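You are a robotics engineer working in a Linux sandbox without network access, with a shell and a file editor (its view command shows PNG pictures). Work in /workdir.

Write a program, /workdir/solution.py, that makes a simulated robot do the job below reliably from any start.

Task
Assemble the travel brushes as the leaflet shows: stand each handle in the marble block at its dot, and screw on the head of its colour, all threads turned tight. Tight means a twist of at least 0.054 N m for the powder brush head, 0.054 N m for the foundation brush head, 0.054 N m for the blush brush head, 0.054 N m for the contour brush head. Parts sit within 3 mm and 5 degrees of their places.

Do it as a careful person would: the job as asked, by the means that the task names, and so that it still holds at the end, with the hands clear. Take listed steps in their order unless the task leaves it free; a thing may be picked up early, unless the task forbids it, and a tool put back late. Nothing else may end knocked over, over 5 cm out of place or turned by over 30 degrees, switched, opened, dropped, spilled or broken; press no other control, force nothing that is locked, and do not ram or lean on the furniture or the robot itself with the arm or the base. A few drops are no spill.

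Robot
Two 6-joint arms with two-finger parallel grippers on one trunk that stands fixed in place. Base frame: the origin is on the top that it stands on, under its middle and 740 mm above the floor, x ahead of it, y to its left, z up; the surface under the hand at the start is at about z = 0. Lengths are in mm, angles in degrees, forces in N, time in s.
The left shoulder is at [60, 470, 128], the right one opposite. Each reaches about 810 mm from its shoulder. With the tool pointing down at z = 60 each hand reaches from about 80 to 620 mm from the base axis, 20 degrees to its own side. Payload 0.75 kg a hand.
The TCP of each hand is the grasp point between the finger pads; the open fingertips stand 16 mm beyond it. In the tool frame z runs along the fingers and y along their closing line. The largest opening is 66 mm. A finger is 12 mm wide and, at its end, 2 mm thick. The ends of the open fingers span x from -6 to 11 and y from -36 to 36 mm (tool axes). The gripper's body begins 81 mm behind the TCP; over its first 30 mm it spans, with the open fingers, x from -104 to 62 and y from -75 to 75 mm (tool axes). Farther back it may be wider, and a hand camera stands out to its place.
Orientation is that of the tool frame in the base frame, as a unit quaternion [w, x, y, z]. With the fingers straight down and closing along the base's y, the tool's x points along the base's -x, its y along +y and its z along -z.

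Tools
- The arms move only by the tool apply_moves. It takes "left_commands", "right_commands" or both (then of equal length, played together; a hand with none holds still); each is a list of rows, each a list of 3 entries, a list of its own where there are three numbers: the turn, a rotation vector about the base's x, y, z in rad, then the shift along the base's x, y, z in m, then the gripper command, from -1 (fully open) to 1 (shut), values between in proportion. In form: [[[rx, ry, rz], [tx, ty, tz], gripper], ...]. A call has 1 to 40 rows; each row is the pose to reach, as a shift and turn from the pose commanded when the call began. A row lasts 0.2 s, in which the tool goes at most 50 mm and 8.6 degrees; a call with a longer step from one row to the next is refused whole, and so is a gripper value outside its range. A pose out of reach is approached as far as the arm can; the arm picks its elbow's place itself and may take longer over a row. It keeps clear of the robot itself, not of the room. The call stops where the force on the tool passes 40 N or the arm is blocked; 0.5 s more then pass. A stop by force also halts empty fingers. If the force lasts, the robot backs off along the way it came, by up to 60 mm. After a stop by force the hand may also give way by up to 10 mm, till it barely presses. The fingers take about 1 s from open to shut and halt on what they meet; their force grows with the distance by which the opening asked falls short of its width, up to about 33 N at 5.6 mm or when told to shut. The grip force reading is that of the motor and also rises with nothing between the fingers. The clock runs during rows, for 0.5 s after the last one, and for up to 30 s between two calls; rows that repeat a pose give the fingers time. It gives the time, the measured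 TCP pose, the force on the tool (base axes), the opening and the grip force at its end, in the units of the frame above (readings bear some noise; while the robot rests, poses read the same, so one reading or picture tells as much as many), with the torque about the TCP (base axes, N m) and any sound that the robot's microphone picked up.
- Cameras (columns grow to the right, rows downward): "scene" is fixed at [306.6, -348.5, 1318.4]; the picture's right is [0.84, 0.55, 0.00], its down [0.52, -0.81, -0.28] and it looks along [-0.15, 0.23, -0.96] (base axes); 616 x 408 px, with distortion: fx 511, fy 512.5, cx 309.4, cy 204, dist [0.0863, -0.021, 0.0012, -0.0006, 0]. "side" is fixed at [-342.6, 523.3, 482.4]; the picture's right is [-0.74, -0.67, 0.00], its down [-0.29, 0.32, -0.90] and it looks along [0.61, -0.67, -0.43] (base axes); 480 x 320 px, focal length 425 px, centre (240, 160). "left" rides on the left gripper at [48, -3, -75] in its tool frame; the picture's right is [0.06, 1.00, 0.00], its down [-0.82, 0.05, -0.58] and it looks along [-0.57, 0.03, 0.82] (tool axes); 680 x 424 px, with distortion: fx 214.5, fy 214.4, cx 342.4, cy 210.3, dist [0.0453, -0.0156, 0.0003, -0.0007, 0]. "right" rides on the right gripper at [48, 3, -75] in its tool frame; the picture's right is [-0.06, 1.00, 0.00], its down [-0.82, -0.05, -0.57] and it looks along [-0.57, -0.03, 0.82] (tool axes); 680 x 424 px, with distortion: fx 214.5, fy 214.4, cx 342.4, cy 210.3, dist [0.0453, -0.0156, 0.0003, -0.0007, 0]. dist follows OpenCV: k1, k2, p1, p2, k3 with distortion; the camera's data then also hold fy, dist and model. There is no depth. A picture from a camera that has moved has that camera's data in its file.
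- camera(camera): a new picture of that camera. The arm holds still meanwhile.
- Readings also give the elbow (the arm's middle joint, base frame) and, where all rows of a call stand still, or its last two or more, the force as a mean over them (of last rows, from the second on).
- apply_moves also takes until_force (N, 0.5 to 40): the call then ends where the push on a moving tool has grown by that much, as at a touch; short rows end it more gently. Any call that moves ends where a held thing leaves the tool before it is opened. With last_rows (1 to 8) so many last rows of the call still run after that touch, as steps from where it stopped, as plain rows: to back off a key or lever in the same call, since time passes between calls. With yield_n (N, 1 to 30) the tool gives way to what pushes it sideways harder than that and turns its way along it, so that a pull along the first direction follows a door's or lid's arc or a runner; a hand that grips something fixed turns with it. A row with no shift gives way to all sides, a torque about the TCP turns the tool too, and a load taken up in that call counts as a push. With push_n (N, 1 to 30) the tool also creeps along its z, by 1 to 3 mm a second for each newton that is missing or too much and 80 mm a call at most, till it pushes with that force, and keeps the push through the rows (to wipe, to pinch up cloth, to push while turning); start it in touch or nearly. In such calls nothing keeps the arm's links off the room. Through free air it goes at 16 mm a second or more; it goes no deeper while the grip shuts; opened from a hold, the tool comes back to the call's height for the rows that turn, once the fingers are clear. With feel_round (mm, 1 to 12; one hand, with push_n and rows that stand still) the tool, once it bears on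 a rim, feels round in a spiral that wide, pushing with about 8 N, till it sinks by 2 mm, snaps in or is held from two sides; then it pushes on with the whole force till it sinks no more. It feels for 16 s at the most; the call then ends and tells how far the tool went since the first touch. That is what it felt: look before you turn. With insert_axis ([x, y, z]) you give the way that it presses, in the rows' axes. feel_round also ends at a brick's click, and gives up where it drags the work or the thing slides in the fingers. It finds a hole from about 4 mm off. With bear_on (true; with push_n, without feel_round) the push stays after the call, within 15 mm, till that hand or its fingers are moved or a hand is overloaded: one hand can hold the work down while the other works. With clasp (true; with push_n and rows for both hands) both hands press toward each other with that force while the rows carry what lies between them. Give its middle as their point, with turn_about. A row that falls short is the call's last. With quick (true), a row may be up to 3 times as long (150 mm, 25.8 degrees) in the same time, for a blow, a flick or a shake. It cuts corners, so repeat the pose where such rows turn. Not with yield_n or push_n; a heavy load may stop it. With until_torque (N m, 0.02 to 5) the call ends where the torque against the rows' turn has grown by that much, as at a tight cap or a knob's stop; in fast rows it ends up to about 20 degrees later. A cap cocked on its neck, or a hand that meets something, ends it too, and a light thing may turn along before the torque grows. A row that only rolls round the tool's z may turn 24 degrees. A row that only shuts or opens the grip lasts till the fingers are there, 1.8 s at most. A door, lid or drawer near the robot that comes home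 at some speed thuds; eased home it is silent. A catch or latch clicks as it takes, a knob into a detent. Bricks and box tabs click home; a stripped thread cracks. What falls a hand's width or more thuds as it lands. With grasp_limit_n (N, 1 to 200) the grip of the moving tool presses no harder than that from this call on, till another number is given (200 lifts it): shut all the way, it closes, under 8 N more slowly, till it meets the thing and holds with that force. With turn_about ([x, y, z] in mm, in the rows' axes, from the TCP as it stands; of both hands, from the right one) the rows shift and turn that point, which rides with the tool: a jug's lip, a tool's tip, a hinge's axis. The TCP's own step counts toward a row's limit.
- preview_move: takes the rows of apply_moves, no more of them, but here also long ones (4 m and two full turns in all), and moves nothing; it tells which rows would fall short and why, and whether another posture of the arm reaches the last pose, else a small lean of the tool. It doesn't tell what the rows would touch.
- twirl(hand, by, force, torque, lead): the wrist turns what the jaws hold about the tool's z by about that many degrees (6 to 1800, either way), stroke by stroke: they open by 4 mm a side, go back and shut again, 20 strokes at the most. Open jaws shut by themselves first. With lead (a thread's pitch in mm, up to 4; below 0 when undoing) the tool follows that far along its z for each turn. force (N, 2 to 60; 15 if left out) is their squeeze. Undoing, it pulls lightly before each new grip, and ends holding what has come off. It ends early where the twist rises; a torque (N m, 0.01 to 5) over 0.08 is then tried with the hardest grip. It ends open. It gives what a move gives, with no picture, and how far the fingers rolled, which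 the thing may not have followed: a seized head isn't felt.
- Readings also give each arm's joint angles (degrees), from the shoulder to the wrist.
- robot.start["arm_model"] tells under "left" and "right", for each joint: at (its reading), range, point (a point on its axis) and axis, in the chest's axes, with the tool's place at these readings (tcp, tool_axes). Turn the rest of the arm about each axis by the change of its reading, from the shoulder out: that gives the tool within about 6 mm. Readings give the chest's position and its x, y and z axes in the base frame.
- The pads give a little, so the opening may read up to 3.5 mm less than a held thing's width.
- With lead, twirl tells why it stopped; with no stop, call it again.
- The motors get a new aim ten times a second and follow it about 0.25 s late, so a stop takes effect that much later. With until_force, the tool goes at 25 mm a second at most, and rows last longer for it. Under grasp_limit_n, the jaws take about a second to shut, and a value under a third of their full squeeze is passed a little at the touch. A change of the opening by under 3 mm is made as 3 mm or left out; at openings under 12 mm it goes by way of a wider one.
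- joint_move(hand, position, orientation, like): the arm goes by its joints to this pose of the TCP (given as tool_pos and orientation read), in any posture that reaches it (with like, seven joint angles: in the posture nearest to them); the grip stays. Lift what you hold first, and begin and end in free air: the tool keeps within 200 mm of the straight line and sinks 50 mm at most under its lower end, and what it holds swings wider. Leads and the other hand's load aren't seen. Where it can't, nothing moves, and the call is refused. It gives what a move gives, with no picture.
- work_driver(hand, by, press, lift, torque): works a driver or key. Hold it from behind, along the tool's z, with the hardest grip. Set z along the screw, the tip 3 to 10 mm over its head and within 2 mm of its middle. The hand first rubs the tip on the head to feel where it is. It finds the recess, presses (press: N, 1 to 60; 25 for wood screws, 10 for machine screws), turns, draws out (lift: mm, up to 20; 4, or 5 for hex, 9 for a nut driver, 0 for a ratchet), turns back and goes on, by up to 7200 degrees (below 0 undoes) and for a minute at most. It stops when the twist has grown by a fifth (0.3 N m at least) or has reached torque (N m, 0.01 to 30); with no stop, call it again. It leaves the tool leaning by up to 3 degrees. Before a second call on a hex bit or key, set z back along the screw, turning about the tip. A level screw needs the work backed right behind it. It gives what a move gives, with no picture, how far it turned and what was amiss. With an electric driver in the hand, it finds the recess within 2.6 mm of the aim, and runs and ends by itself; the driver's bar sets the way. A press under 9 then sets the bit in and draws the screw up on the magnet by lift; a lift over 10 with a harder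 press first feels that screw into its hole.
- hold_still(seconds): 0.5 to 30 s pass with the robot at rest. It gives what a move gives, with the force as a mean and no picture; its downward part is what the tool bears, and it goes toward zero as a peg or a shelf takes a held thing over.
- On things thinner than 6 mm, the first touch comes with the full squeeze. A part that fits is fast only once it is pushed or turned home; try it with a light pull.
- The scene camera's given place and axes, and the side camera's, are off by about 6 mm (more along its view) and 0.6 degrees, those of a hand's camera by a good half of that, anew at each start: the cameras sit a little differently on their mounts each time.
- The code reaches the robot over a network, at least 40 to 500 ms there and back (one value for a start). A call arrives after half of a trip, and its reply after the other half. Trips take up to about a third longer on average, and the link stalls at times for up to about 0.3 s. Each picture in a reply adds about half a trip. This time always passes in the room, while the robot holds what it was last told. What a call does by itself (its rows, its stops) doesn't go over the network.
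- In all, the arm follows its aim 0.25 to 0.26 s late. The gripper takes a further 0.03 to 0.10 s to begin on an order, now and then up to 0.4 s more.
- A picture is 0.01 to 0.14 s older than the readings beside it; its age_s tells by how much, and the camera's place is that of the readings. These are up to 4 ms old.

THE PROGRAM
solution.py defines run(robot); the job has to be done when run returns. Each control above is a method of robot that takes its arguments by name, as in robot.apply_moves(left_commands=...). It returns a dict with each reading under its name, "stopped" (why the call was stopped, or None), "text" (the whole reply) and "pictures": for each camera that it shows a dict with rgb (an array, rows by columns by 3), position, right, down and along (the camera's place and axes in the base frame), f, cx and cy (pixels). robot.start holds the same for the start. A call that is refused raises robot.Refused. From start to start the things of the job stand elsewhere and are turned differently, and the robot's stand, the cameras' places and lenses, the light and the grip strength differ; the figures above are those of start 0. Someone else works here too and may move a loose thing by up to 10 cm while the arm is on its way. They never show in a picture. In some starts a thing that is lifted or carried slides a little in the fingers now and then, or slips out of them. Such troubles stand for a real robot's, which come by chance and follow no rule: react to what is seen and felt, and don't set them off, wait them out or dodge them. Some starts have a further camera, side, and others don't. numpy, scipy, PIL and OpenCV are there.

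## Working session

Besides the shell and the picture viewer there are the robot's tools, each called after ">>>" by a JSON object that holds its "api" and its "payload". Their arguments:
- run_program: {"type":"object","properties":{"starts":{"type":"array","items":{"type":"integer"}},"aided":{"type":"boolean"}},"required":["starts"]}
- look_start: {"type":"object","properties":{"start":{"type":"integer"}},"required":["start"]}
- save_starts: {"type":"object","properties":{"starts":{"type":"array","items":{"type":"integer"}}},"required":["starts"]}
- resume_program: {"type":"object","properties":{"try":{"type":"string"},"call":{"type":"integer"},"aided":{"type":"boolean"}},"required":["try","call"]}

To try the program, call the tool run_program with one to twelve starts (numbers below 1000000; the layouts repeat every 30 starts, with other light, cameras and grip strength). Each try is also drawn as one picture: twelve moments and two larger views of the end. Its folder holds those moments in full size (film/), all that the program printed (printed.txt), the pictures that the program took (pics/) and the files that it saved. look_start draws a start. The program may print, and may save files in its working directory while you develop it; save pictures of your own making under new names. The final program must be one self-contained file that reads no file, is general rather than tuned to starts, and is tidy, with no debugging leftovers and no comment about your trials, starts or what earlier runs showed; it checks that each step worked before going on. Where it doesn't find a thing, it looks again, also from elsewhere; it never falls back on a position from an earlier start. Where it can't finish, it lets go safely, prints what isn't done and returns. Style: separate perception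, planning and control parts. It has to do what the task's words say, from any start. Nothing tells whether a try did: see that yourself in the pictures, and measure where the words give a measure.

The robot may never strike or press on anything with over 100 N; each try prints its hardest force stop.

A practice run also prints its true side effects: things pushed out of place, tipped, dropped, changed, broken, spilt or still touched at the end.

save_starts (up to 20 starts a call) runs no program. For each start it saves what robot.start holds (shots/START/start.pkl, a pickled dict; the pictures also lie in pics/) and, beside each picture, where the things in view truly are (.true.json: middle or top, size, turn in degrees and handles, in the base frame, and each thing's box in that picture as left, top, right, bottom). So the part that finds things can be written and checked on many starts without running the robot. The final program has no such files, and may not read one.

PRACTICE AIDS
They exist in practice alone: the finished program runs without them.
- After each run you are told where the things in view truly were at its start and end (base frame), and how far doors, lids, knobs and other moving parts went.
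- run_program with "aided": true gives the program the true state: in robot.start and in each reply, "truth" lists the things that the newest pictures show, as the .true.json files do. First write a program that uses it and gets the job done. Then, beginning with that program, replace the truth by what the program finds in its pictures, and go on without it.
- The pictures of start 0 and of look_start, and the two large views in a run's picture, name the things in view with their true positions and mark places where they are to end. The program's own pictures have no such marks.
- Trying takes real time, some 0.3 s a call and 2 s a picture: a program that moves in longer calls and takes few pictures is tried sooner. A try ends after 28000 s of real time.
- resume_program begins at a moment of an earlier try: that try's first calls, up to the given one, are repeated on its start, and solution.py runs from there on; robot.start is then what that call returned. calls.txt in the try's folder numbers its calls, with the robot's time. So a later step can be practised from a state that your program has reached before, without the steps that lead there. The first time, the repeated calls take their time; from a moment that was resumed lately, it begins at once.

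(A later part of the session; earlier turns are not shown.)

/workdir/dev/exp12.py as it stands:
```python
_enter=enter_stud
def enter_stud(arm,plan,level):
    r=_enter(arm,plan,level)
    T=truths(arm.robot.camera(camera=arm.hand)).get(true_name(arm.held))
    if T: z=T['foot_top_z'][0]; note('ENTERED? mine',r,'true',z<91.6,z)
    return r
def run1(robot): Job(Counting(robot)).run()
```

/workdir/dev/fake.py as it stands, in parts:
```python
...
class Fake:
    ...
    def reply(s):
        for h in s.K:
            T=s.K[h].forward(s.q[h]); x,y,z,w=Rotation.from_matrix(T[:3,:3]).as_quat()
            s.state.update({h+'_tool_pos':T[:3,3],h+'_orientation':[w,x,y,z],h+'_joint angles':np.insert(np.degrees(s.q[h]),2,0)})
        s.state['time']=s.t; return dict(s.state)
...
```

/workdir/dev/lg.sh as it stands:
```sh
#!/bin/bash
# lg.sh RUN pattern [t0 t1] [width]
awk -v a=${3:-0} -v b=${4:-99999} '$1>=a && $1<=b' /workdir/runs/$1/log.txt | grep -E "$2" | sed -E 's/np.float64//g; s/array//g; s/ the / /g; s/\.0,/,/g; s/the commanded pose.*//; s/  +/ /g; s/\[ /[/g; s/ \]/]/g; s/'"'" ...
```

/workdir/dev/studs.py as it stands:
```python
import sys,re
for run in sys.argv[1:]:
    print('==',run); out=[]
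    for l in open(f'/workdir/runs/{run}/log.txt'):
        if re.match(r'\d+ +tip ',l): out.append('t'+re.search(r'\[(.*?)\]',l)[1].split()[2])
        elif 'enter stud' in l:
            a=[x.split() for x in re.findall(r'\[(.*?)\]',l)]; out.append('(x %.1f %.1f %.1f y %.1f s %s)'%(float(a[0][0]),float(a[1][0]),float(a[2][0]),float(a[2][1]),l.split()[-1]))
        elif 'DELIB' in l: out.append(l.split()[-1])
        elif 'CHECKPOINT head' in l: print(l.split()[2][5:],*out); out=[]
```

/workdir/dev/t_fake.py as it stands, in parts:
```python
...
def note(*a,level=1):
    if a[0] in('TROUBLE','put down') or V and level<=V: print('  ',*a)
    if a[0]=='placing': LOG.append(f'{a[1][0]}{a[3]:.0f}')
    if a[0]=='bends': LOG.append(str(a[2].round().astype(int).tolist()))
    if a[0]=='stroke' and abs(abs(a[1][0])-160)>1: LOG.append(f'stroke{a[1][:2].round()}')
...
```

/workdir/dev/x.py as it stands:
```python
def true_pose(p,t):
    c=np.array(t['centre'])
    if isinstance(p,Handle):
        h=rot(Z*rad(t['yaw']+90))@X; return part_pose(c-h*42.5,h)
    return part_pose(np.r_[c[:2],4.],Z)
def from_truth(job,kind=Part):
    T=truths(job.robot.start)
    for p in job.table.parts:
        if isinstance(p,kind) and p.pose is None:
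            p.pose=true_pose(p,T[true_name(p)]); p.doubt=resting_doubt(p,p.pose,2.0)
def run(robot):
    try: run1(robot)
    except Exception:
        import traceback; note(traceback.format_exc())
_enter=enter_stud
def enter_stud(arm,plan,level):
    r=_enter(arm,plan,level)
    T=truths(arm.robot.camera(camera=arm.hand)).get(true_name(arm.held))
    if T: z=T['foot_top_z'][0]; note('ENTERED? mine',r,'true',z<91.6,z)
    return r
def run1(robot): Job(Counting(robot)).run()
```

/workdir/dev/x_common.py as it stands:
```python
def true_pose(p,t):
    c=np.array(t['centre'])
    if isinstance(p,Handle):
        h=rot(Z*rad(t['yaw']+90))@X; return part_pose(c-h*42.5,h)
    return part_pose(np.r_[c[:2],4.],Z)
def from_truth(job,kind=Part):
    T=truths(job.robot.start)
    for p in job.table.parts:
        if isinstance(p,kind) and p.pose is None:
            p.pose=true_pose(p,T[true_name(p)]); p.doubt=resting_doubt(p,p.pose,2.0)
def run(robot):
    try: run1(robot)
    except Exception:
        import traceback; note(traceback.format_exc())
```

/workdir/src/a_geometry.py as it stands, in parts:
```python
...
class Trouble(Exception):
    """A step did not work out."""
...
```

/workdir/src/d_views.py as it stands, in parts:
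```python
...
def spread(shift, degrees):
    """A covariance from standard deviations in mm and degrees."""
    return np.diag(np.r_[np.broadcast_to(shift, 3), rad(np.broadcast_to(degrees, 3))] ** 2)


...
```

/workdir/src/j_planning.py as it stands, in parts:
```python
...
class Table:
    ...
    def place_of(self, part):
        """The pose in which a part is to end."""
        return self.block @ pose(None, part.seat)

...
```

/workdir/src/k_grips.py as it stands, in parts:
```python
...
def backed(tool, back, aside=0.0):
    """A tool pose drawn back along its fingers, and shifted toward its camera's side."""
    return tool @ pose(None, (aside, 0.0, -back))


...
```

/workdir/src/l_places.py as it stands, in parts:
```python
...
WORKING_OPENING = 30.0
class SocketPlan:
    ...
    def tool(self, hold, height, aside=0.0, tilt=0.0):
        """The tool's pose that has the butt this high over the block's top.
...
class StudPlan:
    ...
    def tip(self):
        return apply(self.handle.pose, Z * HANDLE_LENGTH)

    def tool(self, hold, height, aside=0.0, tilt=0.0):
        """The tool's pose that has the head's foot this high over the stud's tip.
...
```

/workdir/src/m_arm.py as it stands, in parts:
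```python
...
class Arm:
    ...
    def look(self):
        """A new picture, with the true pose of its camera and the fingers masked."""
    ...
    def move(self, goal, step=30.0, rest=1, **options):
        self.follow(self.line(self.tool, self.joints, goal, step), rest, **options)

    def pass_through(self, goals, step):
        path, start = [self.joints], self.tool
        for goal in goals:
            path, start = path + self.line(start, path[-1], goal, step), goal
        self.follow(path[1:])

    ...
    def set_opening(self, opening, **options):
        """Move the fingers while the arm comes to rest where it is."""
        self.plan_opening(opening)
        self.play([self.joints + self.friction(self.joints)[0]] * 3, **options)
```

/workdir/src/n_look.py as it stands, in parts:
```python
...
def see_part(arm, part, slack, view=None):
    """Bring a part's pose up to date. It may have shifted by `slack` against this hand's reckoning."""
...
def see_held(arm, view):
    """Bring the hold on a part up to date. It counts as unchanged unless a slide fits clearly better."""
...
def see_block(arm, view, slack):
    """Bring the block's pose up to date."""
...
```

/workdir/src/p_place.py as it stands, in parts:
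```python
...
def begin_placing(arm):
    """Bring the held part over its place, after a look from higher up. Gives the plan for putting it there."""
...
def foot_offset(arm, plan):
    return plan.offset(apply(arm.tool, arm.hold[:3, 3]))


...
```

>>> {"api": "run_program", "payload": {"starts": [30,31,32,34,35,36,38,39,40,41,42,44], "aided": true}}

```text
start 30: the program ran to its end; ended at 1885 s after 1029 calls; force stops 0; side effects: none; picture: runs/026_start30/film.png
truly, at the start (base frame, mm): marble block middle [242.0, 30.0, 18.0], turned 1.0 degrees; pink brush handle middle [210.0, 181.0, 19.0], turned -75.0 degrees; teal brush handle middle [186.0, 268.0, 19.0], turned -75.0 degrees; black brush handle middle [221.0, 137.0, 19.0], turned -75.0 degrees; purple brush handle middle [198.0, 224.0, 19.0], turned -75.0 degrees; powder brush head middle [289.0, -361.0, 33.0], turned -91.0 degrees; foundation brush head middle [222.0, -279.0, 30.0], turned -91.0 degrees; blush brush head middle [292.0, -281.0, 29.0], turned -91.0 degrees; contour brush head middle [219.0, -359.0, 26.0], turned -91.0 degrees; leaflet middle [506.0, -124.0, 133.0], turned -84.0 degrees; handle tray middle [205.0, 203.0, 6.0], turned -75.0 degrees; brush head tray middle [255.0, -320.0, 6.0], turned -91.0 degrees; lilac pyjama shorts middle [289.0, 474.0, 33.0], its own corners (two of the hem, then the upper outer ends) [[279.0, 428.0, 1.0], [408.0, 437.0, 1.0], [407.0, 541.0, 5.0], [259.0, 567.0, 2.0]], the middle of its top edge [365.0, 494.0, 1.0], 18% lying open
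truly, at the end (base frame, mm): marble block middle [242.0, 30.0, 18.0], turned 1.0 degrees; pink brush handle middle [149.0, 29.0, 51.0], turned 178.0 degrees; teal brush handle middle [211.0, 30.0, 51.0], turned 178.0 degrees; black brush handle middle [273.0, 30.0, 51.0], turned -179.0 degrees; purple brush handle middle [336.0, 30.0, 51.0], turned -179.0 degrees; powder brush head middle [149.0, 29.0, 115.0], turned -33.0 degrees; foundation brush head middle [211.0, 30.0, 112.0], turned -64.0 degrees; blush brush head middle [273.0, 30.0, 111.0], turned 144.0 degrees; contour brush head middle [74.0, 115.0, 22.0], turned -18.0 degrees; lilac pyjama shorts middle [289.0, 474.0, 33.0], its own corners (two of the hem, then the upper outer ends) [[279.0, 428.0, 1.0], [408.0, 437.0, 1.0], [407.0, 541.0, 5.0], [259.0, 567.0, 2.0]], the middle of its top edge [365.0, 494.0, 1.0], 18% lying open; brush head tray middle [254.0, -321.0, 6.0], turned -91.0 degrees; handle tray middle [205.0, 203.0, 6.0], turned -75.0 degrees; leaflet middle [506.0, -124.0, 133.0], turned -84.0 degrees
Trouble: the purple head does not go onto its stud.
Trouble: the purple head does not go onto its stud.
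Trouble: the purple head does not go onto its stud.
Trouble: the purple head does not go onto its stud.
Trouble: the purple head does not go onto its stud.
Trouble: the black head does not go onto its stud.
Not done: the purple head.

start 31: the program ran to its end; ended at 1127 s after 529 calls; force stops 0; side effects: none; picture: runs/026_start31/film.png
truly, at the start (base frame, mm): marble block middle [252.0, -60.0, 18.0], turned 108.0 degrees; pink brush handle middle [275.0, 193.0, 19.0], turned -80.0 degrees; teal brush handle middle [260.0, 282.0, 19.0], turned -80.0 degrees; black brush handle middle [283.0, 149.0, 19.0], turned -80.0 degrees; purple brush handle middle [267.0, 238.0, 19.0], turned -80.0 degrees; powder brush head middle [354.0, -323.0, 33.0], turned -87.0 degrees; foundation brush head middle [281.0, -246.0, 30.0], turned -87.0 degrees; blush brush head middle [351.0, -243.0, 29.0], turned -87.0 degrees; contour brush head middle [285.0, -326.0, 26.0], turned -87.0 degrees; leaflet middle [526.0, -160.0, 133.0], turned -87.0 degrees; brush head tray middle [318.0, -285.0, 6.0], turned -87.0 degrees; handle tray middle [273.0, 216.0, 6.0], turned -80.0 degrees; lilac pyjama shorts middle [339.0, 474.0, 34.0], its own corners (two of the hem, then the upper outer ends) [[329.0, 428.0, 1.0], [458.0, 437.0, 1.0], [457.0, 541.0, 5.0], [309.0, 567.0, 2.0]], the middle of its top edge [415.0, 494.0, 1.0], 18% lying open
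truly, at the end (base frame, mm): marble block middle [252.0, -60.0, 18.0], turned 108.0 degrees; pink brush handle middle [280.0, -149.0, 51.0], turned -75.0 degrees; teal brush handle middle [261.0, -89.0, 51.0], turned -75.0 degrees; black brush handle middle [243.0, -30.0, 51.0], turned -74.0 degrees; purple brush handle middle [224.0, 29.0, 51.0], turned 106.0 degrees; powder brush head middle [280.0, -149.0, 115.0], turned 78.0 degrees; foundation brush head middle [261.0, -89.0, 112.0], turned 48.0 degrees; blush brush head middle [243.0, -30.0, 111.0], turned 78.0 degrees; contour brush head middle [224.0, 29.0, 108.0], turned 79.0 degrees; lilac pyjama shorts middle [339.0, 474.0, 34.0], its own corners (two of the hem, then the upper outer ends) [[329.0, 428.0, 1.0], [458.0, 437.0, 1.0], [457.0, 541.0, 5.0], [309.0, 567.0, 2.0]], the middle of its top edge [415.0, 494.0, 1.0], 18% lying open; brush head tray middle [316.0, -286.0, 6.0], turned -87.0 degrees; handle tray middle [273.0, 216.0, 6.0], turned -80.0 degrees; leaflet middle [526.0, -160.0, 133.0], turned -87.0 degrees
All four brushes are assembled.

start 32: the program ran to its end; ended at 912 s after 531 calls; force stops 0; side effects: none; picture: runs/026_start32/film.png
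truly, at the start (base frame, mm): marble block middle [252.0, -50.0, 18.0], turned -30.0 degrees; pink brush handle middle [257.0, 190.0, 19.0], turned -71.0 degrees; teal brush handle middle [228.0, 275.0, 19.0], turned -71.0 degrees; black brush handle middle [271.0, 147.0, 19.0], turned -71.0 degrees; purple brush handle middle [242.0, 232.0, 19.0], turned -71.0 degrees; powder brush head middle [335.0, -353.0, 33.0], turned -92.0 degrees; foundation brush head middle [268.0, -271.0, 30.0], turned -92.0 degrees; blush brush head middle [338.0, -274.0, 29.0], turned -92.0 degrees; contour brush head middle [265.0, -351.0, 26.0], turned -92.0 degrees; handle tray middle [251.0, 211.0, 6.0], turned -71.0 degrees; brush head tray middle [302.0, -312.0, 6.0], turned -92.0 degrees; leaflet middle [539.0, -116.0, 133.0], turned -76.0 degrees; lilac pyjama shorts middle [339.0, 474.0, 34.0], its own corners (two of the hem, then the upper outer ends) [[329.0, 428.0, 1.0], [458.0, 437.0, 1.0], [457.0, 542.0, 5.0], [309.0, 567.0, 2.0]], the middle of its top edge [415.0, 494.0, 1.0], 18% lying open
truly, at the end (base frame, mm): marble block middle [252.0, -50.0, 18.0], turned -30.0 degrees; pink brush handle middle [172.0, -3.0, 51.0], turned 149.0 degrees; teal brush handle middle [226.0, -34.0, 51.0], turned 147.0 degrees; black brush handle middle [279.0, -66.0, 51.0], turned 148.0 degrees; purple brush handle middle [333.0, -97.0, 51.0], turned 147.0 degrees; powder brush head middle [172.0, -3.0, 115.0], turned -63.0 degrees; foundation brush head middle [226.0, -34.0, 112.0], turned -94.0 degrees; blush brush head middle [279.0, -66.0, 111.0], turned -64.0 degrees; contour brush head middle [333.0, -97.0, 108.0], turned -65.0 degrees; lilac pyjama shorts middle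 [339.0, 474.0, 34.0], its own corners (two of the hem, then the upper outer ends) [[329.0, 428.0, 1.0], [458.0, 437.0, 1.0], [457.0, 542.0, 5.0], [309.0, 567.0, 2.0]], the middle of its top edge [415.0, 494.0, 1.0], 18% lying open; brush head tray middle [300.0, -313.0, 6.0], turned -92.0 degrees; handle tray middle [251.0, 211.0, 6.0], turned -71.0 degrees; leaflet middle [539.0, -116.0, 133.0], turned -76.0 degrees
All four brushes are assembled.

start 34: the program ran to its end; ended at 1031 s after 494 calls; force stops 0; side effects: none; picture: runs/026_start34/film.png
truly, at the start (base frame, mm): marble block middle [269.0, -60.0, 18.0], turned -64.0 degrees; pink brush handle middle [200.0, 175.0, 19.0], turned -79.0 degrees; teal brush handle middle [183.0, 263.0, 19.0], turned -79.0 degrees; black brush handle middle [209.0, 130.0, 19.0], turned -79.0 degrees; purple brush handle middle [192.0, 219.0, 19.0], turned -79.0 degrees; powder brush head middle [280.0, -330.0, 33.0], turned -88.0 degrees; foundation brush head middle [207.0, -253.0, 30.0], turned -88.0 degrees; blush brush head middle [277.0, -250.0, 29.0], turned -88.0 degrees; contour brush head middle [210.0, -333.0, 26.0], turned -88.0 degrees; leaflet middle [486.0, -183.0, 133.0], turned -83.0 degrees; handle tray middle [197.0, 197.0, 6.0], turned -79.0 degrees; brush head tray middle [243.0, -291.0, 6.0], turned -88.0 degrees; lilac pyjama shorts middle [289.0, 474.0, 34.0], its own corners (two of the hem, then the upper outer ends) [[279.0, 428.0, 1.0], [408.0, 437.0, 1.0], [407.0, 542.0, 5.0], [259.0, 567.0, 2.0]], the middle of its top edge [365.0, 494.0, 1.0], 18% lying open
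truly, at the end (base frame, mm): marble block middle [270.0, -60.0, 18.0], turned -64.0 degrees; pink brush handle middle [229.0, 24.0, 51.0], turned 114.0 degrees; teal brush handle middle [256.0, -32.0, 51.0], turned 114.0 degrees; black brush handle middle [283.0, -87.0, 51.0], turned 113.0 degrees; purple brush handle middle [311.0, -143.0, 51.0], turned 114.0 degrees; powder brush head middle [229.0, 24.0, 115.0], turned -94.0 degrees; foundation brush head middle [256.0, -32.0, 112.0], turned -125.0 degrees; blush brush head middle [283.0, -87.0, 111.0], turned -95.0 degrees; contour brush head middle [311.0, -143.0, 108.0], turned -95.0 degrees; lilac pyjama shorts middle [289.0, 474.0, 34.0], its own corners (two of the hem, then the upper outer ends) [[279.0, 428.0, 1.0], [408.0, 437.0, 1.0], [407.0, 542.0, 5.0], [259.0, 567.0, 2.0]], the middle of its top edge [365.0, 494.0, 1.0], 18% lying open; brush head tray middle [242.0, -293.0, 6.0], turned -88.0 degrees; leaflet middle [486.0, -183.0, 133.0], turned -83.0 degrees; handle tray middle [197.0, 197.0, 6.0], turned -79.0 degrees
All four brushes are assembled.

start 35: the program ran to its end; ended at 994 s after 643 calls; force stops 0; side effects: none; picture: runs/026_start35/film.png
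truly, at the start (base frame, mm): marble block middle [283.0, -25.0, 18.0], turned 41.0 degrees; pink brush handle middle [265.0, 245.0, 19.0], turned -88.0 degrees; teal brush handle middle [262.0, 335.0, 19.0], turned -88.0 degrees; black brush handle middle [266.0, 200.0, 19.0], turned -88.0 degrees; purple brush handle middle [264.0, 290.0, 19.0], turned -88.0 degrees; powder brush head middle [351.0, -325.0, 33.0], turned -88.0 degrees; foundation brush head middle [279.0, -246.0, 30.0], turned -88.0 degrees; blush brush head middle [349.0, -245.0, 29.0], turned -88.0 degrees; contour brush head middle [281.0, -326.0, 26.0], turned -88.0 degrees; brush head tray middle [315.0, -286.0, 6.0], turned -88.0 degrees; handle tray middle [266.0, 267.0, 6.0], turned -88.0 degrees; leaflet middle [562.0, 14.0, 133.0], turned -80.0 degrees; lilac pyjama shorts middle [339.0, 524.0, 34.0], its own corners (two of the hem, then the upper outer ends) [[329.0, 478.0, 1.0], [458.0, 487.0, 1.0], [457.0, 591.0, 5.0], [309.0, 617.0, 2.0]], the middle of its top edge [415.0, 544.0, 1.0], 18% lying open
truly, at the end (base frame, mm): marble block middle [283.0, -25.0, 18.0], turned 41.0 degrees; pink brush handle middle [213.0, -86.0, 51.0], turned -141.0 degrees; teal brush handle middle [260.0, -45.0, 51.0], turned -142.0 degrees; black brush handle middle [307.0, -5.0, 51.0], turned -141.0 degrees; purple brush handle middle [354.0, 36.0, 51.0], turned -142.0 degrees; powder brush head middle [213.0, -86.0, 115.0], turned 18.0 degrees; foundation brush head middle [260.0, -45.0, 112.0], turned 19.0 degrees; blush brush head middle [307.0, -5.0, 111.0], turned 10.0 degrees; contour brush head middle [354.0, 36.0, 108.0], turned -126.0 degrees; brush head tray middle [312.0,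 -286.0, 6.0], turned -88.0 degrees; lilac pyjama shorts middle [339.0, 524.0, 34.0], its own corners (two of the hem, then the upper outer ends) [[329.0, 478.0, 1.0], [458.0, 487.0, 1.0], [457.0, 591.0, 5.0], [309.0, 617.0, 2.0]], the middle of its top edge [415.0, 544.0, 1.0], 18% lying open; handle tray middle [266.0, 267.0, 6.0], turned -88.0 degrees; leaflet middle [562.0, 14.0, 133.0], turned -80.0 degrees
All four brushes are assembled.

start 36: the program ran to its end; ended at 1054 s after 530 calls; force stops 0; side effects: none; picture: runs/026_start36/film.png
truly, at the start (base frame, mm): marble block middle [223.0, 39.0, 18.0], turned 72.0 degrees; pink brush handle middle [208.0, 289.0, 19.0], turned -107.0 degrees; teal brush handle middle [234.0, 375.0, 19.0], turned -107.0 degrees; black brush handle middle [195.0, 246.0, 19.0], turned -107.0 degrees; purple brush handle middle [221.0, 332.0, 19.0], turned -107.0 degrees; powder brush head middle [285.0, -230.0, 33.0], turned -90.0 degrees; foundation brush head middle [215.0, -150.0, 30.0], turned -90.0 degrees; blush brush head middle [285.0, -150.0, 29.0], turned -90.0 degrees; contour brush head middle [215.0, -230.0, 26.0], turned -90.0 degrees; leaflet middle [482.0, 43.0, 133.0], turned -79.0 degrees; brush head tray middle [250.0, -190.0, 6.0], turned -90.0 degrees; handle tray middle [216.0, 310.0, 6.0], turned -107.0 degrees; lilac pyjama shorts middle [289.0, 574.0, 34.0], its own corners (two of the hem, then the upper outer ends) [[279.0, 528.0, 1.0], [408.0, 537.0, 1.0], [407.0, 642.0, 5.0], [259.0, 667.0, 2.0]], the middle of its top edge [365.0, 594.0, 1.0], 18% lying open
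truly, at the end (base frame, mm): marble block middle [223.0, 38.0, 18.0], turned 72.0 degrees; pink brush handle middle [194.0, -50.0, 51.0], turned -111.0 degrees; teal brush handle middle [213.0, 9.0, 51.0], turned -111.0 degrees; black brush handle middle [232.0, 68.0, 51.0], turned -111.0 degrees; purple brush handle middle [252.0, 127.0, 51.0], turned 70.0 degrees; powder brush head middle [194.0, -50.0, 115.0], turned 7.0 degrees; foundation brush head middle [213.0, 9.0, 112.0], turned 4.0 degrees; blush brush head middle [232.0, 68.0, 111.0], turned -113.0 degrees; contour brush head middle [252.0, 127.0, 108.0], turned 172.0 degrees; handle tray middle [216.0, 310.0, 6.0], turned -107.0 degrees; lilac pyjama shorts middle [289.0, 574.0, 34.0], its own corners (two of the hem, then the upper outer ends) [[279.0, 528.0, 1.0], [408.0, 537.0, 1.0], [407.0, 642.0, 5.0], [259.0, 667.0, 2.0]], the middle of its top edge [365.0, 594.0, 1.0], 18% lying open; brush head tray middle [250.0, -192.0, 6.0], turned -90.0 degrees; leaflet middle [482.0, 43.0, 133.0], turned -79.0 degrees
All four brushes are assembled.

start 38: the program ran to its end; ended at 1005 s after 588 calls; force stops 0; side effects: none; picture: runs/026_start38/film.png
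truly, at the start (base frame, mm): marble block middle [279.0, 23.0, 18.0], turned 142.0 degrees; pink brush handle middle [280.0, 238.0, 19.0], turned -82.0 degrees; teal brush handle middle [268.0, 327.0, 19.0], turned -82.0 degrees; black brush handle middle [287.0, 193.0, 19.0], turned -82.0 degrees; purple brush handle middle [274.0, 282.0, 19.0], turned -82.0 degrees; powder brush head middle [338.0, -280.0, 33.0], turned -88.0 degrees; foundation brush head middle [265.0, -203.0, 30.0], turned -88.0 degrees; blush brush head middle [335.0, -200.0, 29.0], turned -88.0 degrees; contour brush head middle [268.0, -283.0, 26.0], turned -88.0 degrees; handle tray middle [279.0, 260.0, 6.0], turned -82.0 degrees; brush head tray middle [302.0, -241.0, 6.0], turned -88.0 degrees; leaflet middle [553.0, 29.0, 133.0], turned -105.0 degrees; lilac pyjama shorts middle [339.0, 524.0, 34.0], its own corners (two of the hem, then the upper outer ends) [[329.0, 478.0, 1.0], [458.0, 487.0, 1.0], [457.0, 592.0, 5.0], [309.0, 617.0, 2.0]], the middle of its top edge [415.0, 544.0, 1.0], 18% lying open
truly, at the end (base frame, mm): marble block middle [279.0, 23.0, 18.0], turned 142.0 degrees; pink brush handle middle [352.0, -35.0, 51.0], turned 139.0 degrees; teal brush handle middle [303.0, 4.0, 51.0], turned 139.0 degrees; black brush handle middle [254.0, 42.0, 51.0], turned 140.0 degrees; purple brush handle middle [205.0, 80.0, 51.0], turned 142.0 degrees; powder brush head middle [352.0, -35.0, 115.0], turned -68.0 degrees; foundation brush head middle [303.0, 4.0, 112.0], turned -98.0 degrees; blush brush head middle [254.0, 42.0, 111.0], turned -67.0 degrees; contour brush head middle [205.0, 80.0, 108.0], turned -82.0 degrees; lilac pyjama shorts middle [339.0, 524.0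, 34.0], its own corners (two of the hem, then the upper outer ends) [[329.0, 478.0, 1.0], [458.0, 487.0, 1.0], [457.0, 592.0, 5.0], [309.0, 617.0, 2.0]], the middle of its top edge [415.0, 544.0, 1.0], 18% lying open; handle tray middle [279.0, 260.0, 6.0], turned -82.0 degrees; brush head tray middle [301.0, -242.0, 6.0], turned -88.0 degrees; leaflet middle [553.0, 29.0, 133.0], turned -105.0 degrees
Trouble: the block is not where it was.
All four brushes are assembled.

start 39: the program ran to its end; ended at 1091 s after 628 calls; force stops 0; side effects: none; picture: runs/026_start39/film.png
truly, at the start (base frame, mm): marble block middle [217.0, -24.0, 18.0], turned 20.0 degrees; pink brush handle middle [217.0, 183.0, 19.0], turned -86.0 degrees; teal brush handle middle [211.0, 273.0, 19.0], turned -86.0 degrees; black brush handle middle [220.0, 138.0, 19.0], turned -86.0 degrees; purple brush handle middle [214.0, 228.0, 19.0], turned -86.0 degrees; powder brush head middle [294.0, -343.0, 33.0], turned -83.0 degrees; foundation brush head middle [215.0, -272.0, 30.0], turned -83.0 degrees; blush brush head middle [285.0, -263.0, 29.0], turned -83.0 degrees; contour brush head middle [225.0, -351.0, 26.0], turned -83.0 degrees; leaflet middle [503.0, -71.0, 133.0], turned -90.0 degrees; brush head tray middle [255.0, -307.0, 6.0], turned -83.0 degrees; handle tray middle [217.0, 205.0, 6.0], turned -86.0 degrees; lilac pyjama shorts middle [289.0, 474.0, 34.0], its own corners (two of the hem, then the upper outer ends) [[279.0, 428.0, 1.0], [408.0, 437.0, 1.0], [407.0, 541.0, 5.0], [259.0, 567.0, 2.0]], the middle of its top edge [365.0, 494.0, 1.0], 18% lying open
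truly, at the end (base frame, mm): marble block middle [217.0, -24.0, 18.0], turned 20.0 degrees; pink brush handle middle [130.0, -55.0, 51.0], turned -163.0 degrees; teal brush handle middle [188.0, -34.0, 51.0], turned -162.0 degrees; black brush handle middle [247.0, -13.0, 51.0], turned -162.0 degrees; purple brush handle middle [305.0, 8.0, 51.0], turned -162.0 degrees; powder brush head middle [130.0, -55.0, 115.0], turned -6.0 degrees; foundation brush head middle [188.0, -34.0, 112.0], turned -37.0 degrees; blush brush head middle [247.0, -13.0, 111.0], turned -4.0 degrees; contour brush head middle [305.0, 8.0, 108.0], turned -5.0 degrees; lilac pyjama shorts middle [289.0, 474.0, 34.0], its own corners (two of the hem, then the upper outer ends) [[279.0, 428.0, 1.0], [408.0, 437.0, 1.0], [407.0, 541.0, 5.0], [259.0, 567.0, 2.0]], the middle of its top edge [365.0, 494.0, 1.0], 18% lying open; brush head tray middle [255.0, -308.0, 6.0], turned -83.0 degrees; handle tray middle [217.0, 205.0, 6.0], turned -86.0 degrees; leaflet middle [503.0, -71.0, 133.0], turned -90.0 degrees
Trouble: the black head does not go onto its stud.
All four brushes are assembled.

start 40: the program ran to its end; ended at 918 s after 545 calls; force stops 0; side effects: none; picture: runs/026_start40/film.png
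truly, at the start (base frame, mm): marble block middle [263.0, -65.0, 18.0], turned 14.0 degrees; pink brush handle middle [288.0, 184.0, 19.0], turned -95.0 degrees; teal brush handle middle [295.0, 273.0, 19.0], turned -95.0 degrees; black brush handle middle [284.0, 139.0, 19.0], turned -95.0 degrees; purple brush handle middle [291.0, 229.0, 19.0], turned -95.0 degrees; powder brush head middle [335.0, -330.0, 33.0], turned -90.0 degrees; foundation brush head middle [265.0, -250.0, 30.0], turned -90.0 degrees; blush brush head middle [335.0, -250.0, 29.0], turned -90.0 degrees; contour brush head middle [265.0, -330.0, 26.0], turned -90.0 degrees; brush head tray middle [300.0, -290.0, 6.0], turned -90.0 degrees; leaflet middle [542.0, -50.0, 133.0], turned -102.0 degrees; handle tray middle [291.0, 206.0, 6.0], turned -95.0 degrees
truly, at the end (base frame, mm): marble block middle [263.0, -65.0, 18.0], turned 14.0 degrees; pink brush handle middle [173.0, -88.0, 51.0], turned -169.0 degrees; teal brush handle middle [233.0, -73.0, 51.0], turned -169.0 degrees; black brush handle middle [293.0, -58.0, 51.0], turned -168.0 degrees; purple brush handle middle [353.0, -43.0, 51.0], turned -169.0 degrees; powder brush head middle [173.0, -88.0, 115.0], turned -19.0 degrees; foundation brush head middle [233.0, -73.0, 112.0], turned -50.0 degrees; blush brush head middle [293.0, -58.0, 111.0], turned -19.0 degrees; contour brush head middle [353.0, -43.0, 108.0], turned -20.0 degrees; lilac pyjama shorts middle [339.0, 474.0, 34.0], its own corners (two of the hem, then the upper outer ends) [[329.0, 428.0, 1.0], [458.0, 437.0, 1.0], [457.0, 541.0, 5.0], [309.0, 567.0, 2.0]], the middle of its top edge [415.0, 494.0, 1.0], 18% lying open; brush head tray middle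 [299.0, -291.0, 6.0], turned -90.0 degrees; handle tray middle [291.0, 206.0, 6.0], turned -95.0 degrees; leaflet middle [542.0, -50.0, 133.0], turned -102.0 degrees
All four brushes are assembled.

start 41: the program ran to its end; ended at 1247 s after 531 calls; force stops 0; side effects: none; picture: runs/026_start41/film.png
truly, at the start (base frame, mm): marble block middle [230.0, -13.0, 18.0], turned -168.0 degrees; pink brush handle middle [195.0, 189.0, 19.0], turned -94.0 degrees; teal brush handle middle [201.0, 279.0, 19.0], turned -94.0 degrees; black brush handle middle [191.0, 144.0, 19.0], turned -94.0 degrees; purple brush handle middle [198.0, 234.0, 19.0], turned -94.0 degrees; powder brush head middle [287.0, -359.0, 33.0], turned -97.0 degrees; foundation brush head middle [228.0, -271.0, 30.0], turned -97.0 degrees; blush brush head middle [297.0, -279.0, 29.0], turned -97.0 degrees; contour brush head middle [218.0, -350.0, 26.0], turned -97.0 degrees; leaflet middle [522.0, -29.0, 133.0], turned -79.0 degrees; brush head tray middle [257.0, -315.0, 6.0], turned -97.0 degrees; handle tray middle [198.0, 211.0, 6.0], turned -94.0 degrees
truly, at the end (base frame, mm): marble block middle [230.0, -13.0, 18.0], turned -168.0 degrees; pink brush handle middle [321.0, 7.0, 51.0], turned -171.0 degrees; teal brush handle middle [260.0, -6.0, 51.0], turned -170.0 degrees; black brush handle middle [200.0, -19.0, 51.0], turned 11.0 degrees; purple brush handle middle [139.0, -33.0, 51.0], turned 9.0 degrees; powder brush head middle [321.0, 7.0, 115.0], turned 155.0 degrees; foundation brush head middle [260.0, -6.0, 112.0], turned 122.0 degrees; blush brush head middle [200.0, -19.0, 111.0], turned 154.0 degrees; contour brush head middle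 [139.0, -33.0, 108.0], turned 155.0 degrees; lilac pyjama shorts middle [289.0, 474.0, 34.0], its own corners (two of the hem, then the upper outer ends) [[279.0, 428.0, 1.0], [408.0, 437.0, 1.0], [407.0, 542.0, 5.0], [259.0, 567.0, 2.0]], the middle of its top edge [365.0, 494.0, 1.0], 18% lying open; brush head tray middle [255.0, -316.0, 6.0], turned -97.0 degrees; handle tray middle [198.0, 211.0, 6.0], turned -94.0 degrees; leaflet middle [522.0, -29.0, 133.0], turned -79.0 degrees
All four brushes are assembled.

start 42: the program ran to its end; ended at 1116 s after 581 calls; force stops 0; side effects: none; picture: runs/026_start42/film.png
truly, at the start (base frame, mm): marble block middle [256.0, 13.0, 18.0], turned 138.0 degrees; pink brush handle middle [261.0, 239.0, 19.0], turned -83.0 degrees; teal brush handle middle [250.0, 328.0, 19.0], turned -83.0 degrees; black brush handle middle [266.0, 194.0, 19.0], turned -83.0 degrees; purple brush handle middle [255.0, 284.0, 19.0], turned -83.0 degrees; powder brush head middle [329.0, -311.0, 33.0], turned -96.0 degrees; foundation brush head middle [268.0, -224.0, 30.0], turned -96.0 degrees; blush brush head middle [337.0, -231.0, 29.0], turned -96.0 degrees; contour brush head middle [260.0, -304.0, 26.0], turned -96.0 degrees; leaflet middle [535.0, -85.0, 133.0], turned -96.0 degrees; handle tray middle [259.0, 262.0, 6.0], turned -83.0 degrees; brush head tray middle [299.0, -267.0, 6.0], turned -96.0 degrees; lilac pyjama shorts middle [339.0, 524.0, 34.0], its own corners (two of the hem, then the upper outer ends) [[329.0, 478.0, 1.0], [458.0, 487.0, 1.0], [457.0, 591.0, 5.0], [309.0, 617.0, 2.0]], the middle of its top edge [415.0, 544.0, 1.0], 18% lying open
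truly, at the end (base frame, mm): marble block middle [256.0, 13.0, 18.0], turned 138.0 degrees; pink brush handle middle [324.0, -50.0, 51.0], turned 138.0 degrees; teal brush handle middle [279.0, -8.0, 51.0], turned 138.0 degrees; black brush handle middle [233.0, 34.0, 51.0], turned 138.0 degrees; purple brush handle middle [187.0, 76.0, 51.0], turned 138.0 degrees; powder brush head middle [324.0, -50.0, 115.0], turned -77.0 degrees; foundation brush head middle [279.0, -8.0, 112.0], turned 67.0 degrees; blush brush head middle [233.0, 34.0, 111.0], turned 117.0 degrees; contour brush head middle [187.0, 76.0, 108.0], turned -95.0 degrees; brush head tray middle [297.0, -270.0, 6.0], turned -95.0 degrees; lilac pyjama shorts middle [339.0, 524.0, 34.0], its own corners (two of the hem, then the upper outer ends) [[329.0, 478.0, 1.0], [458.0, 487.0, 1.0], [457.0, 591.0, 5.0], [309.0, 617.0, 2.0]], the middle of its top edge [415.0, 544.0, 1.0], 18% lying open; handle tray middle [259.0, 262.0, 6.0], turned -83.0 degrees; leaflet middle [535.0, -85.0, 133.0], turned -96.0 degrees
All four brushes are assembled.

start 44: the program ran to its end; ended at 1171 s after 581 calls; force stops 0; side effects: none; picture: runs/026_start44/film.png
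truly, at the start (base frame, mm): marble block middle [233.0, -57.0, 18.0], turned -103.0 degrees; pink brush handle middle [181.0, 175.0, 19.0], turned -88.0 degrees; teal brush handle middle [178.0, 265.0, 19.0], turned -88.0 degrees; black brush handle middle [182.0, 130.0, 19.0], turned -88.0 degrees; purple brush handle middle [180.0, 220.0, 19.0], turned -88.0 degrees; powder brush head middle [299.0, -332.0, 33.0], turned -89.0 degrees; foundation brush head middle [227.0, -254.0, 30.0], turned -89.0 degrees; blush brush head middle [297.0, -252.0, 29.0], turned -89.0 degrees; contour brush head middle [229.0, -334.0, 26.0], turned -89.0 degrees; leaflet middle [544.0, -176.0, 133.0], turned -94.0 degrees; brush head tray middle [263.0, -293.0, 6.0], turned -89.0 degrees; handle tray middle [182.0, 198.0, 6.0], turned -88.0 degrees; lilac pyjama shorts middle [289.0, 474.0, 34.0], its own corners (two of the hem, then the upper outer ends) [[279.0, 428.0, 1.0], [408.0, 437.0, 1.0], [407.0, 542.0, 5.0], [259.0, 567.0, 2.0]], the middle of its top edge [365.0, 494.0, 1.0], 18% lying open
truly, at the end (base frame, mm): marble block middle [233.0, -57.0, 18.0], turned -103.0 degrees; pink brush handle middle [255.0, 34.0, 51.0], turned 75.0 degrees; teal brush handle middle [240.0, -27.0, 51.0], turned 74.0 degrees; black brush handle middle [226.0, -87.0, 51.0], turned 74.0 degrees; purple brush handle middle [212.0, -147.0, 51.0], turned 75.0 degrees; powder brush head middle [255.0, 34.0, 115.0], turned -135.0 degrees; foundation brush head middle [240.0, -27.0, 112.0], turned -167.0 degrees; blush brush head middle [226.0, -87.0, 111.0], turned -136.0 degrees; contour brush head middle [212.0, -147.0, 108.0], turned -134.0 degrees; lilac pyjama shorts middle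 [289.0, 474.0, 34.0], its own corners (two of the hem, then the upper outer ends) [[279.0, 428.0, 1.0], [408.0, 437.0, 1.0], [407.0, 542.0, 5.0], [259.0, 567.0, 2.0]], the middle of its top edge [365.0, 494.0, 1.0], 18% lying open; brush head tray middle [261.0, -295.0, 6.0], turned -89.0 degrees; leaflet middle [544.0, -176.0, 133.0], turned -94.0 degrees; handle tray middle [182.0, 198.0, 6.0], turned -88.0 degrees
Trouble: the black handle is not where it was.
All four brushes are assembled.
```

```bash
cd /workdir; python3 dev/studs.py 026_start{30,39} | cut -c1-900; for s in 31 32 34 35 36 38 40 41 42 44; do echo -n "$s: "; python3 dev/studs.py 026_start$s | tail -n +2 | awk '{n=gsub(/ s /,"&"); printf "%s:%d ", $1, n}'; echo; done; grep -h "ENTERED" runs/026_start*/log.txt | awk '{print $4,$6}' | sort | uniq -c; grep -h "enter stud" runs/026_start*/log.txt | awk '{printf "%.0f\n", $NF*2}' | sort -n | uniq -c | awk '{printf "%.1f:%d ", $2/2, $1}'; bash dev/lg.sh 026_start30 'view|follow|hold|block|placing|tip|enter stud' 690 745 170
```

```text
== 026_start30
teal t-2.57 (x 0.5 1.6 1.7 y -4.6 s 0.89) t-3.51 (x -1.5 -0.3 0.1 y -4.0 s -0.21) t-4.95 (x 0.1 1.8 3.2 y 5.5 s 2.5)
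pink t-3.32 (x -0.1 0.5 0.4 y -3.3 s 3.78)
purple t-2.51 (x 0.2 0.7 -1.4 y -4.6 s 0.18) t-3.13 (x 1.2 0.2 -0.9 y -4.2 s 0.11) t-0.45 (x 2.9 0.5 -0.3 y -3.5 s 0.53) t-2.85 (x 1.9 1.6 -0.1 y -4.2 s -0.15) t-0.91 (x 1.6 1.1 -1.4 y -5.3 s 1.37) t-3.37 (x 2.1 1.8 0.2 y -3.4 s 0.13) t-3.12 (x 0.1 -1.9 -2.7 y -3.9 s -0.16) t-1.97 (x 1.3 0.3 -0.3 y -3.9 s 0.78) t-3. (x 2.5 1.8 -1.1 y -3.7 s -0.25) t-2.99 (x 2.0 2.4 0.3 y -4.6 s 0.56) t-2.96 (x 2.5 1.1 -0.8 y -3.8 s -0.17) t-1.67 (x 3.5 2.1 0.9 y -3.8 s 0.16) t-2.14 (x 0.0 -0.4 -0.9 y -3.9 s -0.39) t-2.22 (x 1.9 0.7 -0.1 y -4.3 s -0.2) t-1.57 (x 0.4 0.3 -0.4 y -4.0 s 0.14) t-1.29 (x 1.3 0.6 -0.5 y -4.4 s 0.51) t-2.14 (x 1.4 1.2 0.3 y -2.9 s -0.08) t-1.68 (x 0.9 0.6 0.6 y -2.6 s -0.08) t-2.36 (x -0.2 -0.2 -0.6 y -3.3 s 0.14) t-2.31 (x 1.1 0.4 -0.9 y -3.5 s -0.21) t-2.12 (x 0.3 0.8 0.6 y -3.2 s -0.34) t-2.18 (x 0.1 -0.0 -2.3 y -4.6 s -0.15) t-2.31 (x 2.1 1.4 0.6 y -4.2 s 0.55) t0.21 (x 0.6 
black t-1.97 (x 0.2 -0.0 -2.3 y -3.4 s 1.19) t-2.36 (x 0.8 0.6 1.6 y -4.8 s -0.3) t-1.96 (x 0.4 1.2 0.5 y -3.8 s 0.11) t-1.86 (x 1.0 -0.2 0.5 y -4.4 s -0.03) t-2.07 (x -1.0 -0.7 -1.7 y -4.3 s 1.31) t-0.52 (x 0.3 0.0 -0.6 y -4.5 s 1.05) t-1.28 (x 0.1 1.0 0.3 y -4.2 s 0.76) t-1.39 (x -0.3 -0.7 0.2 y -3.9 s 0.24) t-1.03 (x -0.7 -0.7 -0.2 y -3.9 s 0.82) t-1.35 (x 0.3 -0.2 -0.8 y -4.3 s 0.79) t-1.85 (x -0.2 0.1 -0.9 y -3.5 s 1.54) t-1.92 (x 1.3 1.9 -1.5 y -3.8 s 2.51)
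== 026_start39
teal t-4.08 (x -0.7 -0.4 0.6 y -4.9 s 0.12) t-3.62 (x 0.1 -0.2 0.3 y -5.3 s 0.04) t-3.97 (x -0.4 0.0 1.2 y -4.5 s 3.15)
pink t-3.58 (x 0.0 1.1 0.3 y -3.5 s 3.73)
purple t-4.85 (x 0.2 0.3 1.9 y -5.5 s -0.27) t-3.6 (x -0.6 -0.9 -0.1 y -5.0 s 0.38) t-3.8 (x -1.4 -0.4 -0.2 y -4.9 s -0.25) t-4.06 (x -1.6 -0.7 0.5 y -5.1 s -0.08) t-3.69 (x -0.8 -1.3 -0.1 y -3.3 s 2.93)
black t-4.45 (x -0.0 0.5 -0.4 y -5.2 s 0.77) t-3.77 (x 0.1 0.8 0.9 y -5.8 s 1.5) t-4.71 (x -0.7 1.0 0.7 y -5.2 s 0.14) t-4.32 (x -0.5 0.2 0.8 y -5.8 s 0.29) t-3.83 (x -1.1 -1.1 1.0 y -4.6 s 0.62) t-4.49 (x -1.3 -1.1 -0.3 y -5.5 s -0.03) t-4.48 (x 0.5 1.6 1.3 y -6.0 s 0.0) t-3.85 (x -0.8 0.5 0.3 y -5.8 s 0.48) t-3.04 (x -0.2 0.1 0.5 y -5.8 s 1.02) t-3.86 (x -0.7 -0.1 -0.2 y -4.9 s 0.39) t-4.42 (x -0.3 -0.8 0.1 y -4.2 s 2.96)
31: teal:1 pink:1 purple:5 black:2 
32: teal:2 pink:1 purple:1 black:1 
34: teal:1 pink:2 purple:1 black:1 
35: teal:1 pink:1 purple:1 black:1 
36: teal:1 pink:1 purple:1 black:1 
38: teal:1 pink:1 purple:1 black:1 
40: teal:1 pink:1 purple:1 black:1 
41: teal:5 pink:1 purple:1 black:1 
42: teal:1 pink:1 purple:2 black:2 
44: teal:2 pink:3 purple:1 black:1 
     73 False False
      2 False True
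     47 True True
-0.5:9 -0.0:21 0.0:15 0.5:12 1.0:12 1.5:6 2.5:2 3.0:16 3.5:21 4.0:5 4.5:2 5.0:1 691 view 90 right [228.32 -359.26 80.38] 18.5
691 follow purple head 0.79/0.86 raw [0.16 0.03 0.12 -0.05 0.02 -0.01] at [227.95 -359.28 59.96] sd [0.57 0.31 1.11]
691 follow purple head 0.79/0.96 raw [-0.26 -0.13 1.11 -0.12 -0.08 -0.01] at [227.75 -359.34 60.63] sd [0.99 0.49 2.31]
691 hold [0.48 -0.05 20.41] [-0.32 0.03 -57.3] 0.86
701 view 91 right [109.81 -68.96 50.97] 17.5
701 follow purple head 0.62/0.52 raw [2.05 0.97 -2.64 0.01 -0.07 -0.01] at [109.84 -68.78 30.35] sd [0.54 0.28 1.09]
701 follow purple head 0.64/1.00 raw [-0.23 -0.16 2.66 -0.31 0.86 -0.] at [110.09 -69.28 32.97] sd [0.97 0.51 2.2]
701 hold SLID [0.57 -0.06 18.] [-1.22 -0.12 -57.29] 1.0
718 view 92 left [109.52 -19.43 87.41] 65.8
718 follow purple head 0.45/0.87 raw [-2.42 -1.48 -1.52 0.23 -0.5 -0.] at [112.48 -71.32 -2.79] sd [2.07 0.22 3.28]
720 view 93 left [112.65 -72.9 69.16] 47.9
720 follow purple head 0.01/0.80 raw [1.38 0.12 1.92 -0.01 -0.18 -0.03] at [112.4 -70.13 -1.29] sd [0.54 0.19 1.4]
723 view 94 left [112.49 -71.22 25.93] 47.9
723 follow purple head 0.62/0.77 raw [-0.08 -0.09 -0.26 0.11 0.14 0.03] at [112.47 -70.18 -1.48] sd [0.52 0.16 1.04]
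726 hold before centring [-1.32 0.94 21.73] [0.01 0. -1.]
729 view 95 left [111.62 -69.46 88.8] 18.5
729 follow purple head 0.62/1.00 raw [-0.62 -0.15 -0.42 0.05 -0.02 0.02] at [111.8 -70.63 67.17] sd [0.51 0.16 0.99]
729 follow purple head 0.62/1.00 raw [-0.34 -0.14 0.37 0.07 0.21 0.02] at [111.8 -70.73 67.44] sd [0.93 0.17 2.21]
729 hold [-1.55 0.12 21.61] [0.53 0.04 -57.3] 1.0
729 placing left purple head 90.0
741 view 96 left [341.46 35.19 187.5] 18.5
741 block (124, 0.85, ([-2.23, 0.97, -0.25, 0.03, 0.55, 0.1]), ([247.86, 35.3 , 36.07])) [123, 123, 124, 123]
743 view 97 left [341.46 35.08 139.96] 18.5
743 follow purple head 0.80/0.67 raw [-0.28 0.05 -0.31 0.12 0.01 0.03] at [341.38 36.55 118.33] sd [0.47 0.14 0.96]
743 follow purple head 0.80/0.67 raw [-0.21 0.04 -0.35 0.11 -0.18 0.03] at [341.36 36.64 118.09] sd [0.95 0.15 2.35]
743 hold [-1.61 0.06 21.62] [0.54 0.15 -57.3] 0.67
743 block (118, 0.81, ([0.15, -0.05, 0.43, -0.03, -0.17, 0.11]), ([248.02, 35.26, 36.5])) [113, 113, 113, 118]
```

```bash
cd /workdir && ls runs/026_start30/pics | wc -l; ls runs/026_start30/pics | sed -n 200,206p; for s in 30 31 39 41 44; do grep -B12 "mine False true True" runs/026_start$s/log.txt | grep -E "tip|enter stud|ENTERED" | cut -c1-200 | sed "s/^/$s /"; done; bash dev/lg.sh 026_start30 'view|follow|hold|block|tip|enter stud|ENTERED' 744 775 170
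```

```text
514
302_right.png
341_right.json
341_right.png
342_right.json
342_right.png
344_right.json
344_right.png
30 1646  ENTERED? mine False true False 93.0
30 1648  tip [-1.19  5.22 -2.07] [3.2, -6.5, 6.4]
30 1662  enter stud -2.17 [-1.02  0.66  5.13] [-0.71  2.1   2.28] [-1.67 -4.3   0.94] [-0.1   0.51 -3.49] [-9.0, 15.6, -2.8] SUNK 1.31
30 1662  ENTERED? mine False true True 91.0
30 1763  enter stud -1.44 [0.31 2.31 4.88] [-0.24  2.99  2.54] [-0.78 -4.35  0.49] [-0.77  0.16 -2.23] [-5.4, 7.9, -0.6] SUNK 0.79
30 1763  ENTERED? mine False true False 92.0
30 1766  tip [-1.18  4.08 -1.85] [3.5, -4.0, 5.9]
30 1778  enter stud -1.77 [-0.25  2.56  5.61] [0.08 3.76 3.21] [-0.93 -3.55  1.09] [-0.13  1.34 -3.31] [-9.1, 14.2, -3.6] SUNK 1.54
30 1778  ENTERED? mine False true True 91.0
747 tip [-0.85 5.82 -2.51] [3.8, -5.5, 6.8]
749 view 98 left [340.4 47.18 132.94] 18.5
749 follow purple head 0.80/0.93 raw [-0.45 0.01 -0.62 0.09 0.08 0.03] at [340.23 48.66 111.23] sd [0.44 0.13 0.93]
749 follow purple head 0.80/0.97 raw [-0.29 0.03 -0.05 0.09 0.39 0.03] at [340.24 48.85 111.29] sd [0.94 0.13 2.24]
749 hold [-1.69 0.04 21.69] [0.6 0.24 -57.3] 0.93
749 block (120, 0.79, ([0. , -0.29, -0.02, -0.21, -0. , -0.16]), ([248.03, 34.96, 36.48])) [120, 120, 120, 120]
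749 follow purple handle 0.19/0.83 raw [-0.05 -0.47 2.85 0.01 -0.02 0.18] at [340.89 36.66 8.59] sd [0.32 0.39 0.31]
760 enter stud -2.62 [0.17 2.43 5.06] [0.71 3.27 3.27] [-1.45 -4.58 1.93] [-0.57 1.14 -2.81] [-11.8, 16.2, -4.8] SUNK 0.18
760 ENTERED? mine False true False 93.0
762 tip [-0.76 5.49 -3.13] [5.7, -8.1, 7.9]
764 view 99 left [339.6 46.92 132.28] 18.5
764 follow purple head 0.78/0.87 raw [-0.13 -0.04 -0.21 0.03 -0.05 0.01] at [339.4 48.28 110.49] sd [0.42 0.12 0.92]
764 follow purple head 0.77/0.83 raw [-0.29 -0.06 -0.84 0.03 -0.4 0.02] at [339.39 48.39 109.94] sd [0.95 0.13 2.26]
764 hold [-1.73 0.05 21.76] [0.57 0.25 -57.3] 0.87
764 block (122, 0.81, ([-0.16, 0.05, 0.02, 0.05, 0.05, 0.05]), ([247.86, 35.01, 36.51])) [122, 122, 122, 121]
764 follow purple handle 0.15/0.82 raw [-0.06 -0.76 3.52 0.06 0. 0.1] at [340.71 36.67 8.53] sd [0.34 0.4 0.31]
775 enter stud -3.13 [1.23 2.87 5.01] [0.19 3.57 3.03] [-0.88 -4.2 0.8] [0.13 1.68 -3.24] [-11.1, 16.3, -2.9] SUNK 0.11
775 ENTERED? mine False true False 92.0
```

```bash
cd /workdir && cat > dev/exp13.py <<'E'
def measure(arm,plan):
    view = arm.look(); see_held(arm, view); see_block(arm, view, 3.0)
    plan.handle.doubt = spread([0.6, 0.6, 0.3], [0.4, 0.4, 2.0])
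    b=plan.tip.copy()
    see_part(arm, plan.handle, 0.1, view); return b,plan.tip.copy()
def feel_tip(arm, plan):
    arm.pass_through([plan.tool(arm.hold, 4, 7.0), plan.tool(arm.hold, -6.5, 7.0)], step=3)
    note("tip", foot_offset(arm, plan), arm.reply[arm.hand + "_contact_force"])
    return arm.tool[2, 3]
def set_head(arm, head):
    plan = begin_placing(arm)
    for _ in range(6):
        tip_level = feel_tip(arm, plan)
        arm.pass_through([plan.tool(arm.hold, 8, 4.0), backed(plan.tool(arm.hold, 14), 0, -12)], step=6)
        b0,t0=measure(arm,plan)
        arm.move(backed(plan.tool(arm.hold, 14, 2.2, plan.TILT), 0, -12), step=6)
        b1,t1=measure(arm,plan)
        M=np.array([plan.ahead,plan.across,Z])
        note('TILTDIFF',head.colour,'block',M@(b1-b0),'handle',M@(t1-t0),'own',M@(t1-b1))
        if enter_stud(arm, plan, tip_level):
            head.in_place, head.turned = True, 0.0
            arm.set_opening(WORKING_OPENING)
            arm.held, head.pose = None, arm.table.place_of(head)
            with suppress(Trouble): see_block(arm, arm.look(), 3.0)
            return
    raise Trouble(f"{head} does not go onto its stud")
E
cat dev/x_common.py dev/exp12.py dev/exp13.py > dev/x.py; python3 dev/build.py dev/x.py; bash dev/lg.sh 026_start38 'TROUBLE' ; bash dev/lg.sh 026_start44 'TROUBLE'
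```

```text
269 TROUBLE block is not where it was [fit, stand_handle, begin_placing, see_block]
400 TROUBLE black handle is not where it was [fit, fetch, pick_up, take_lying, recognise, see_part]
```

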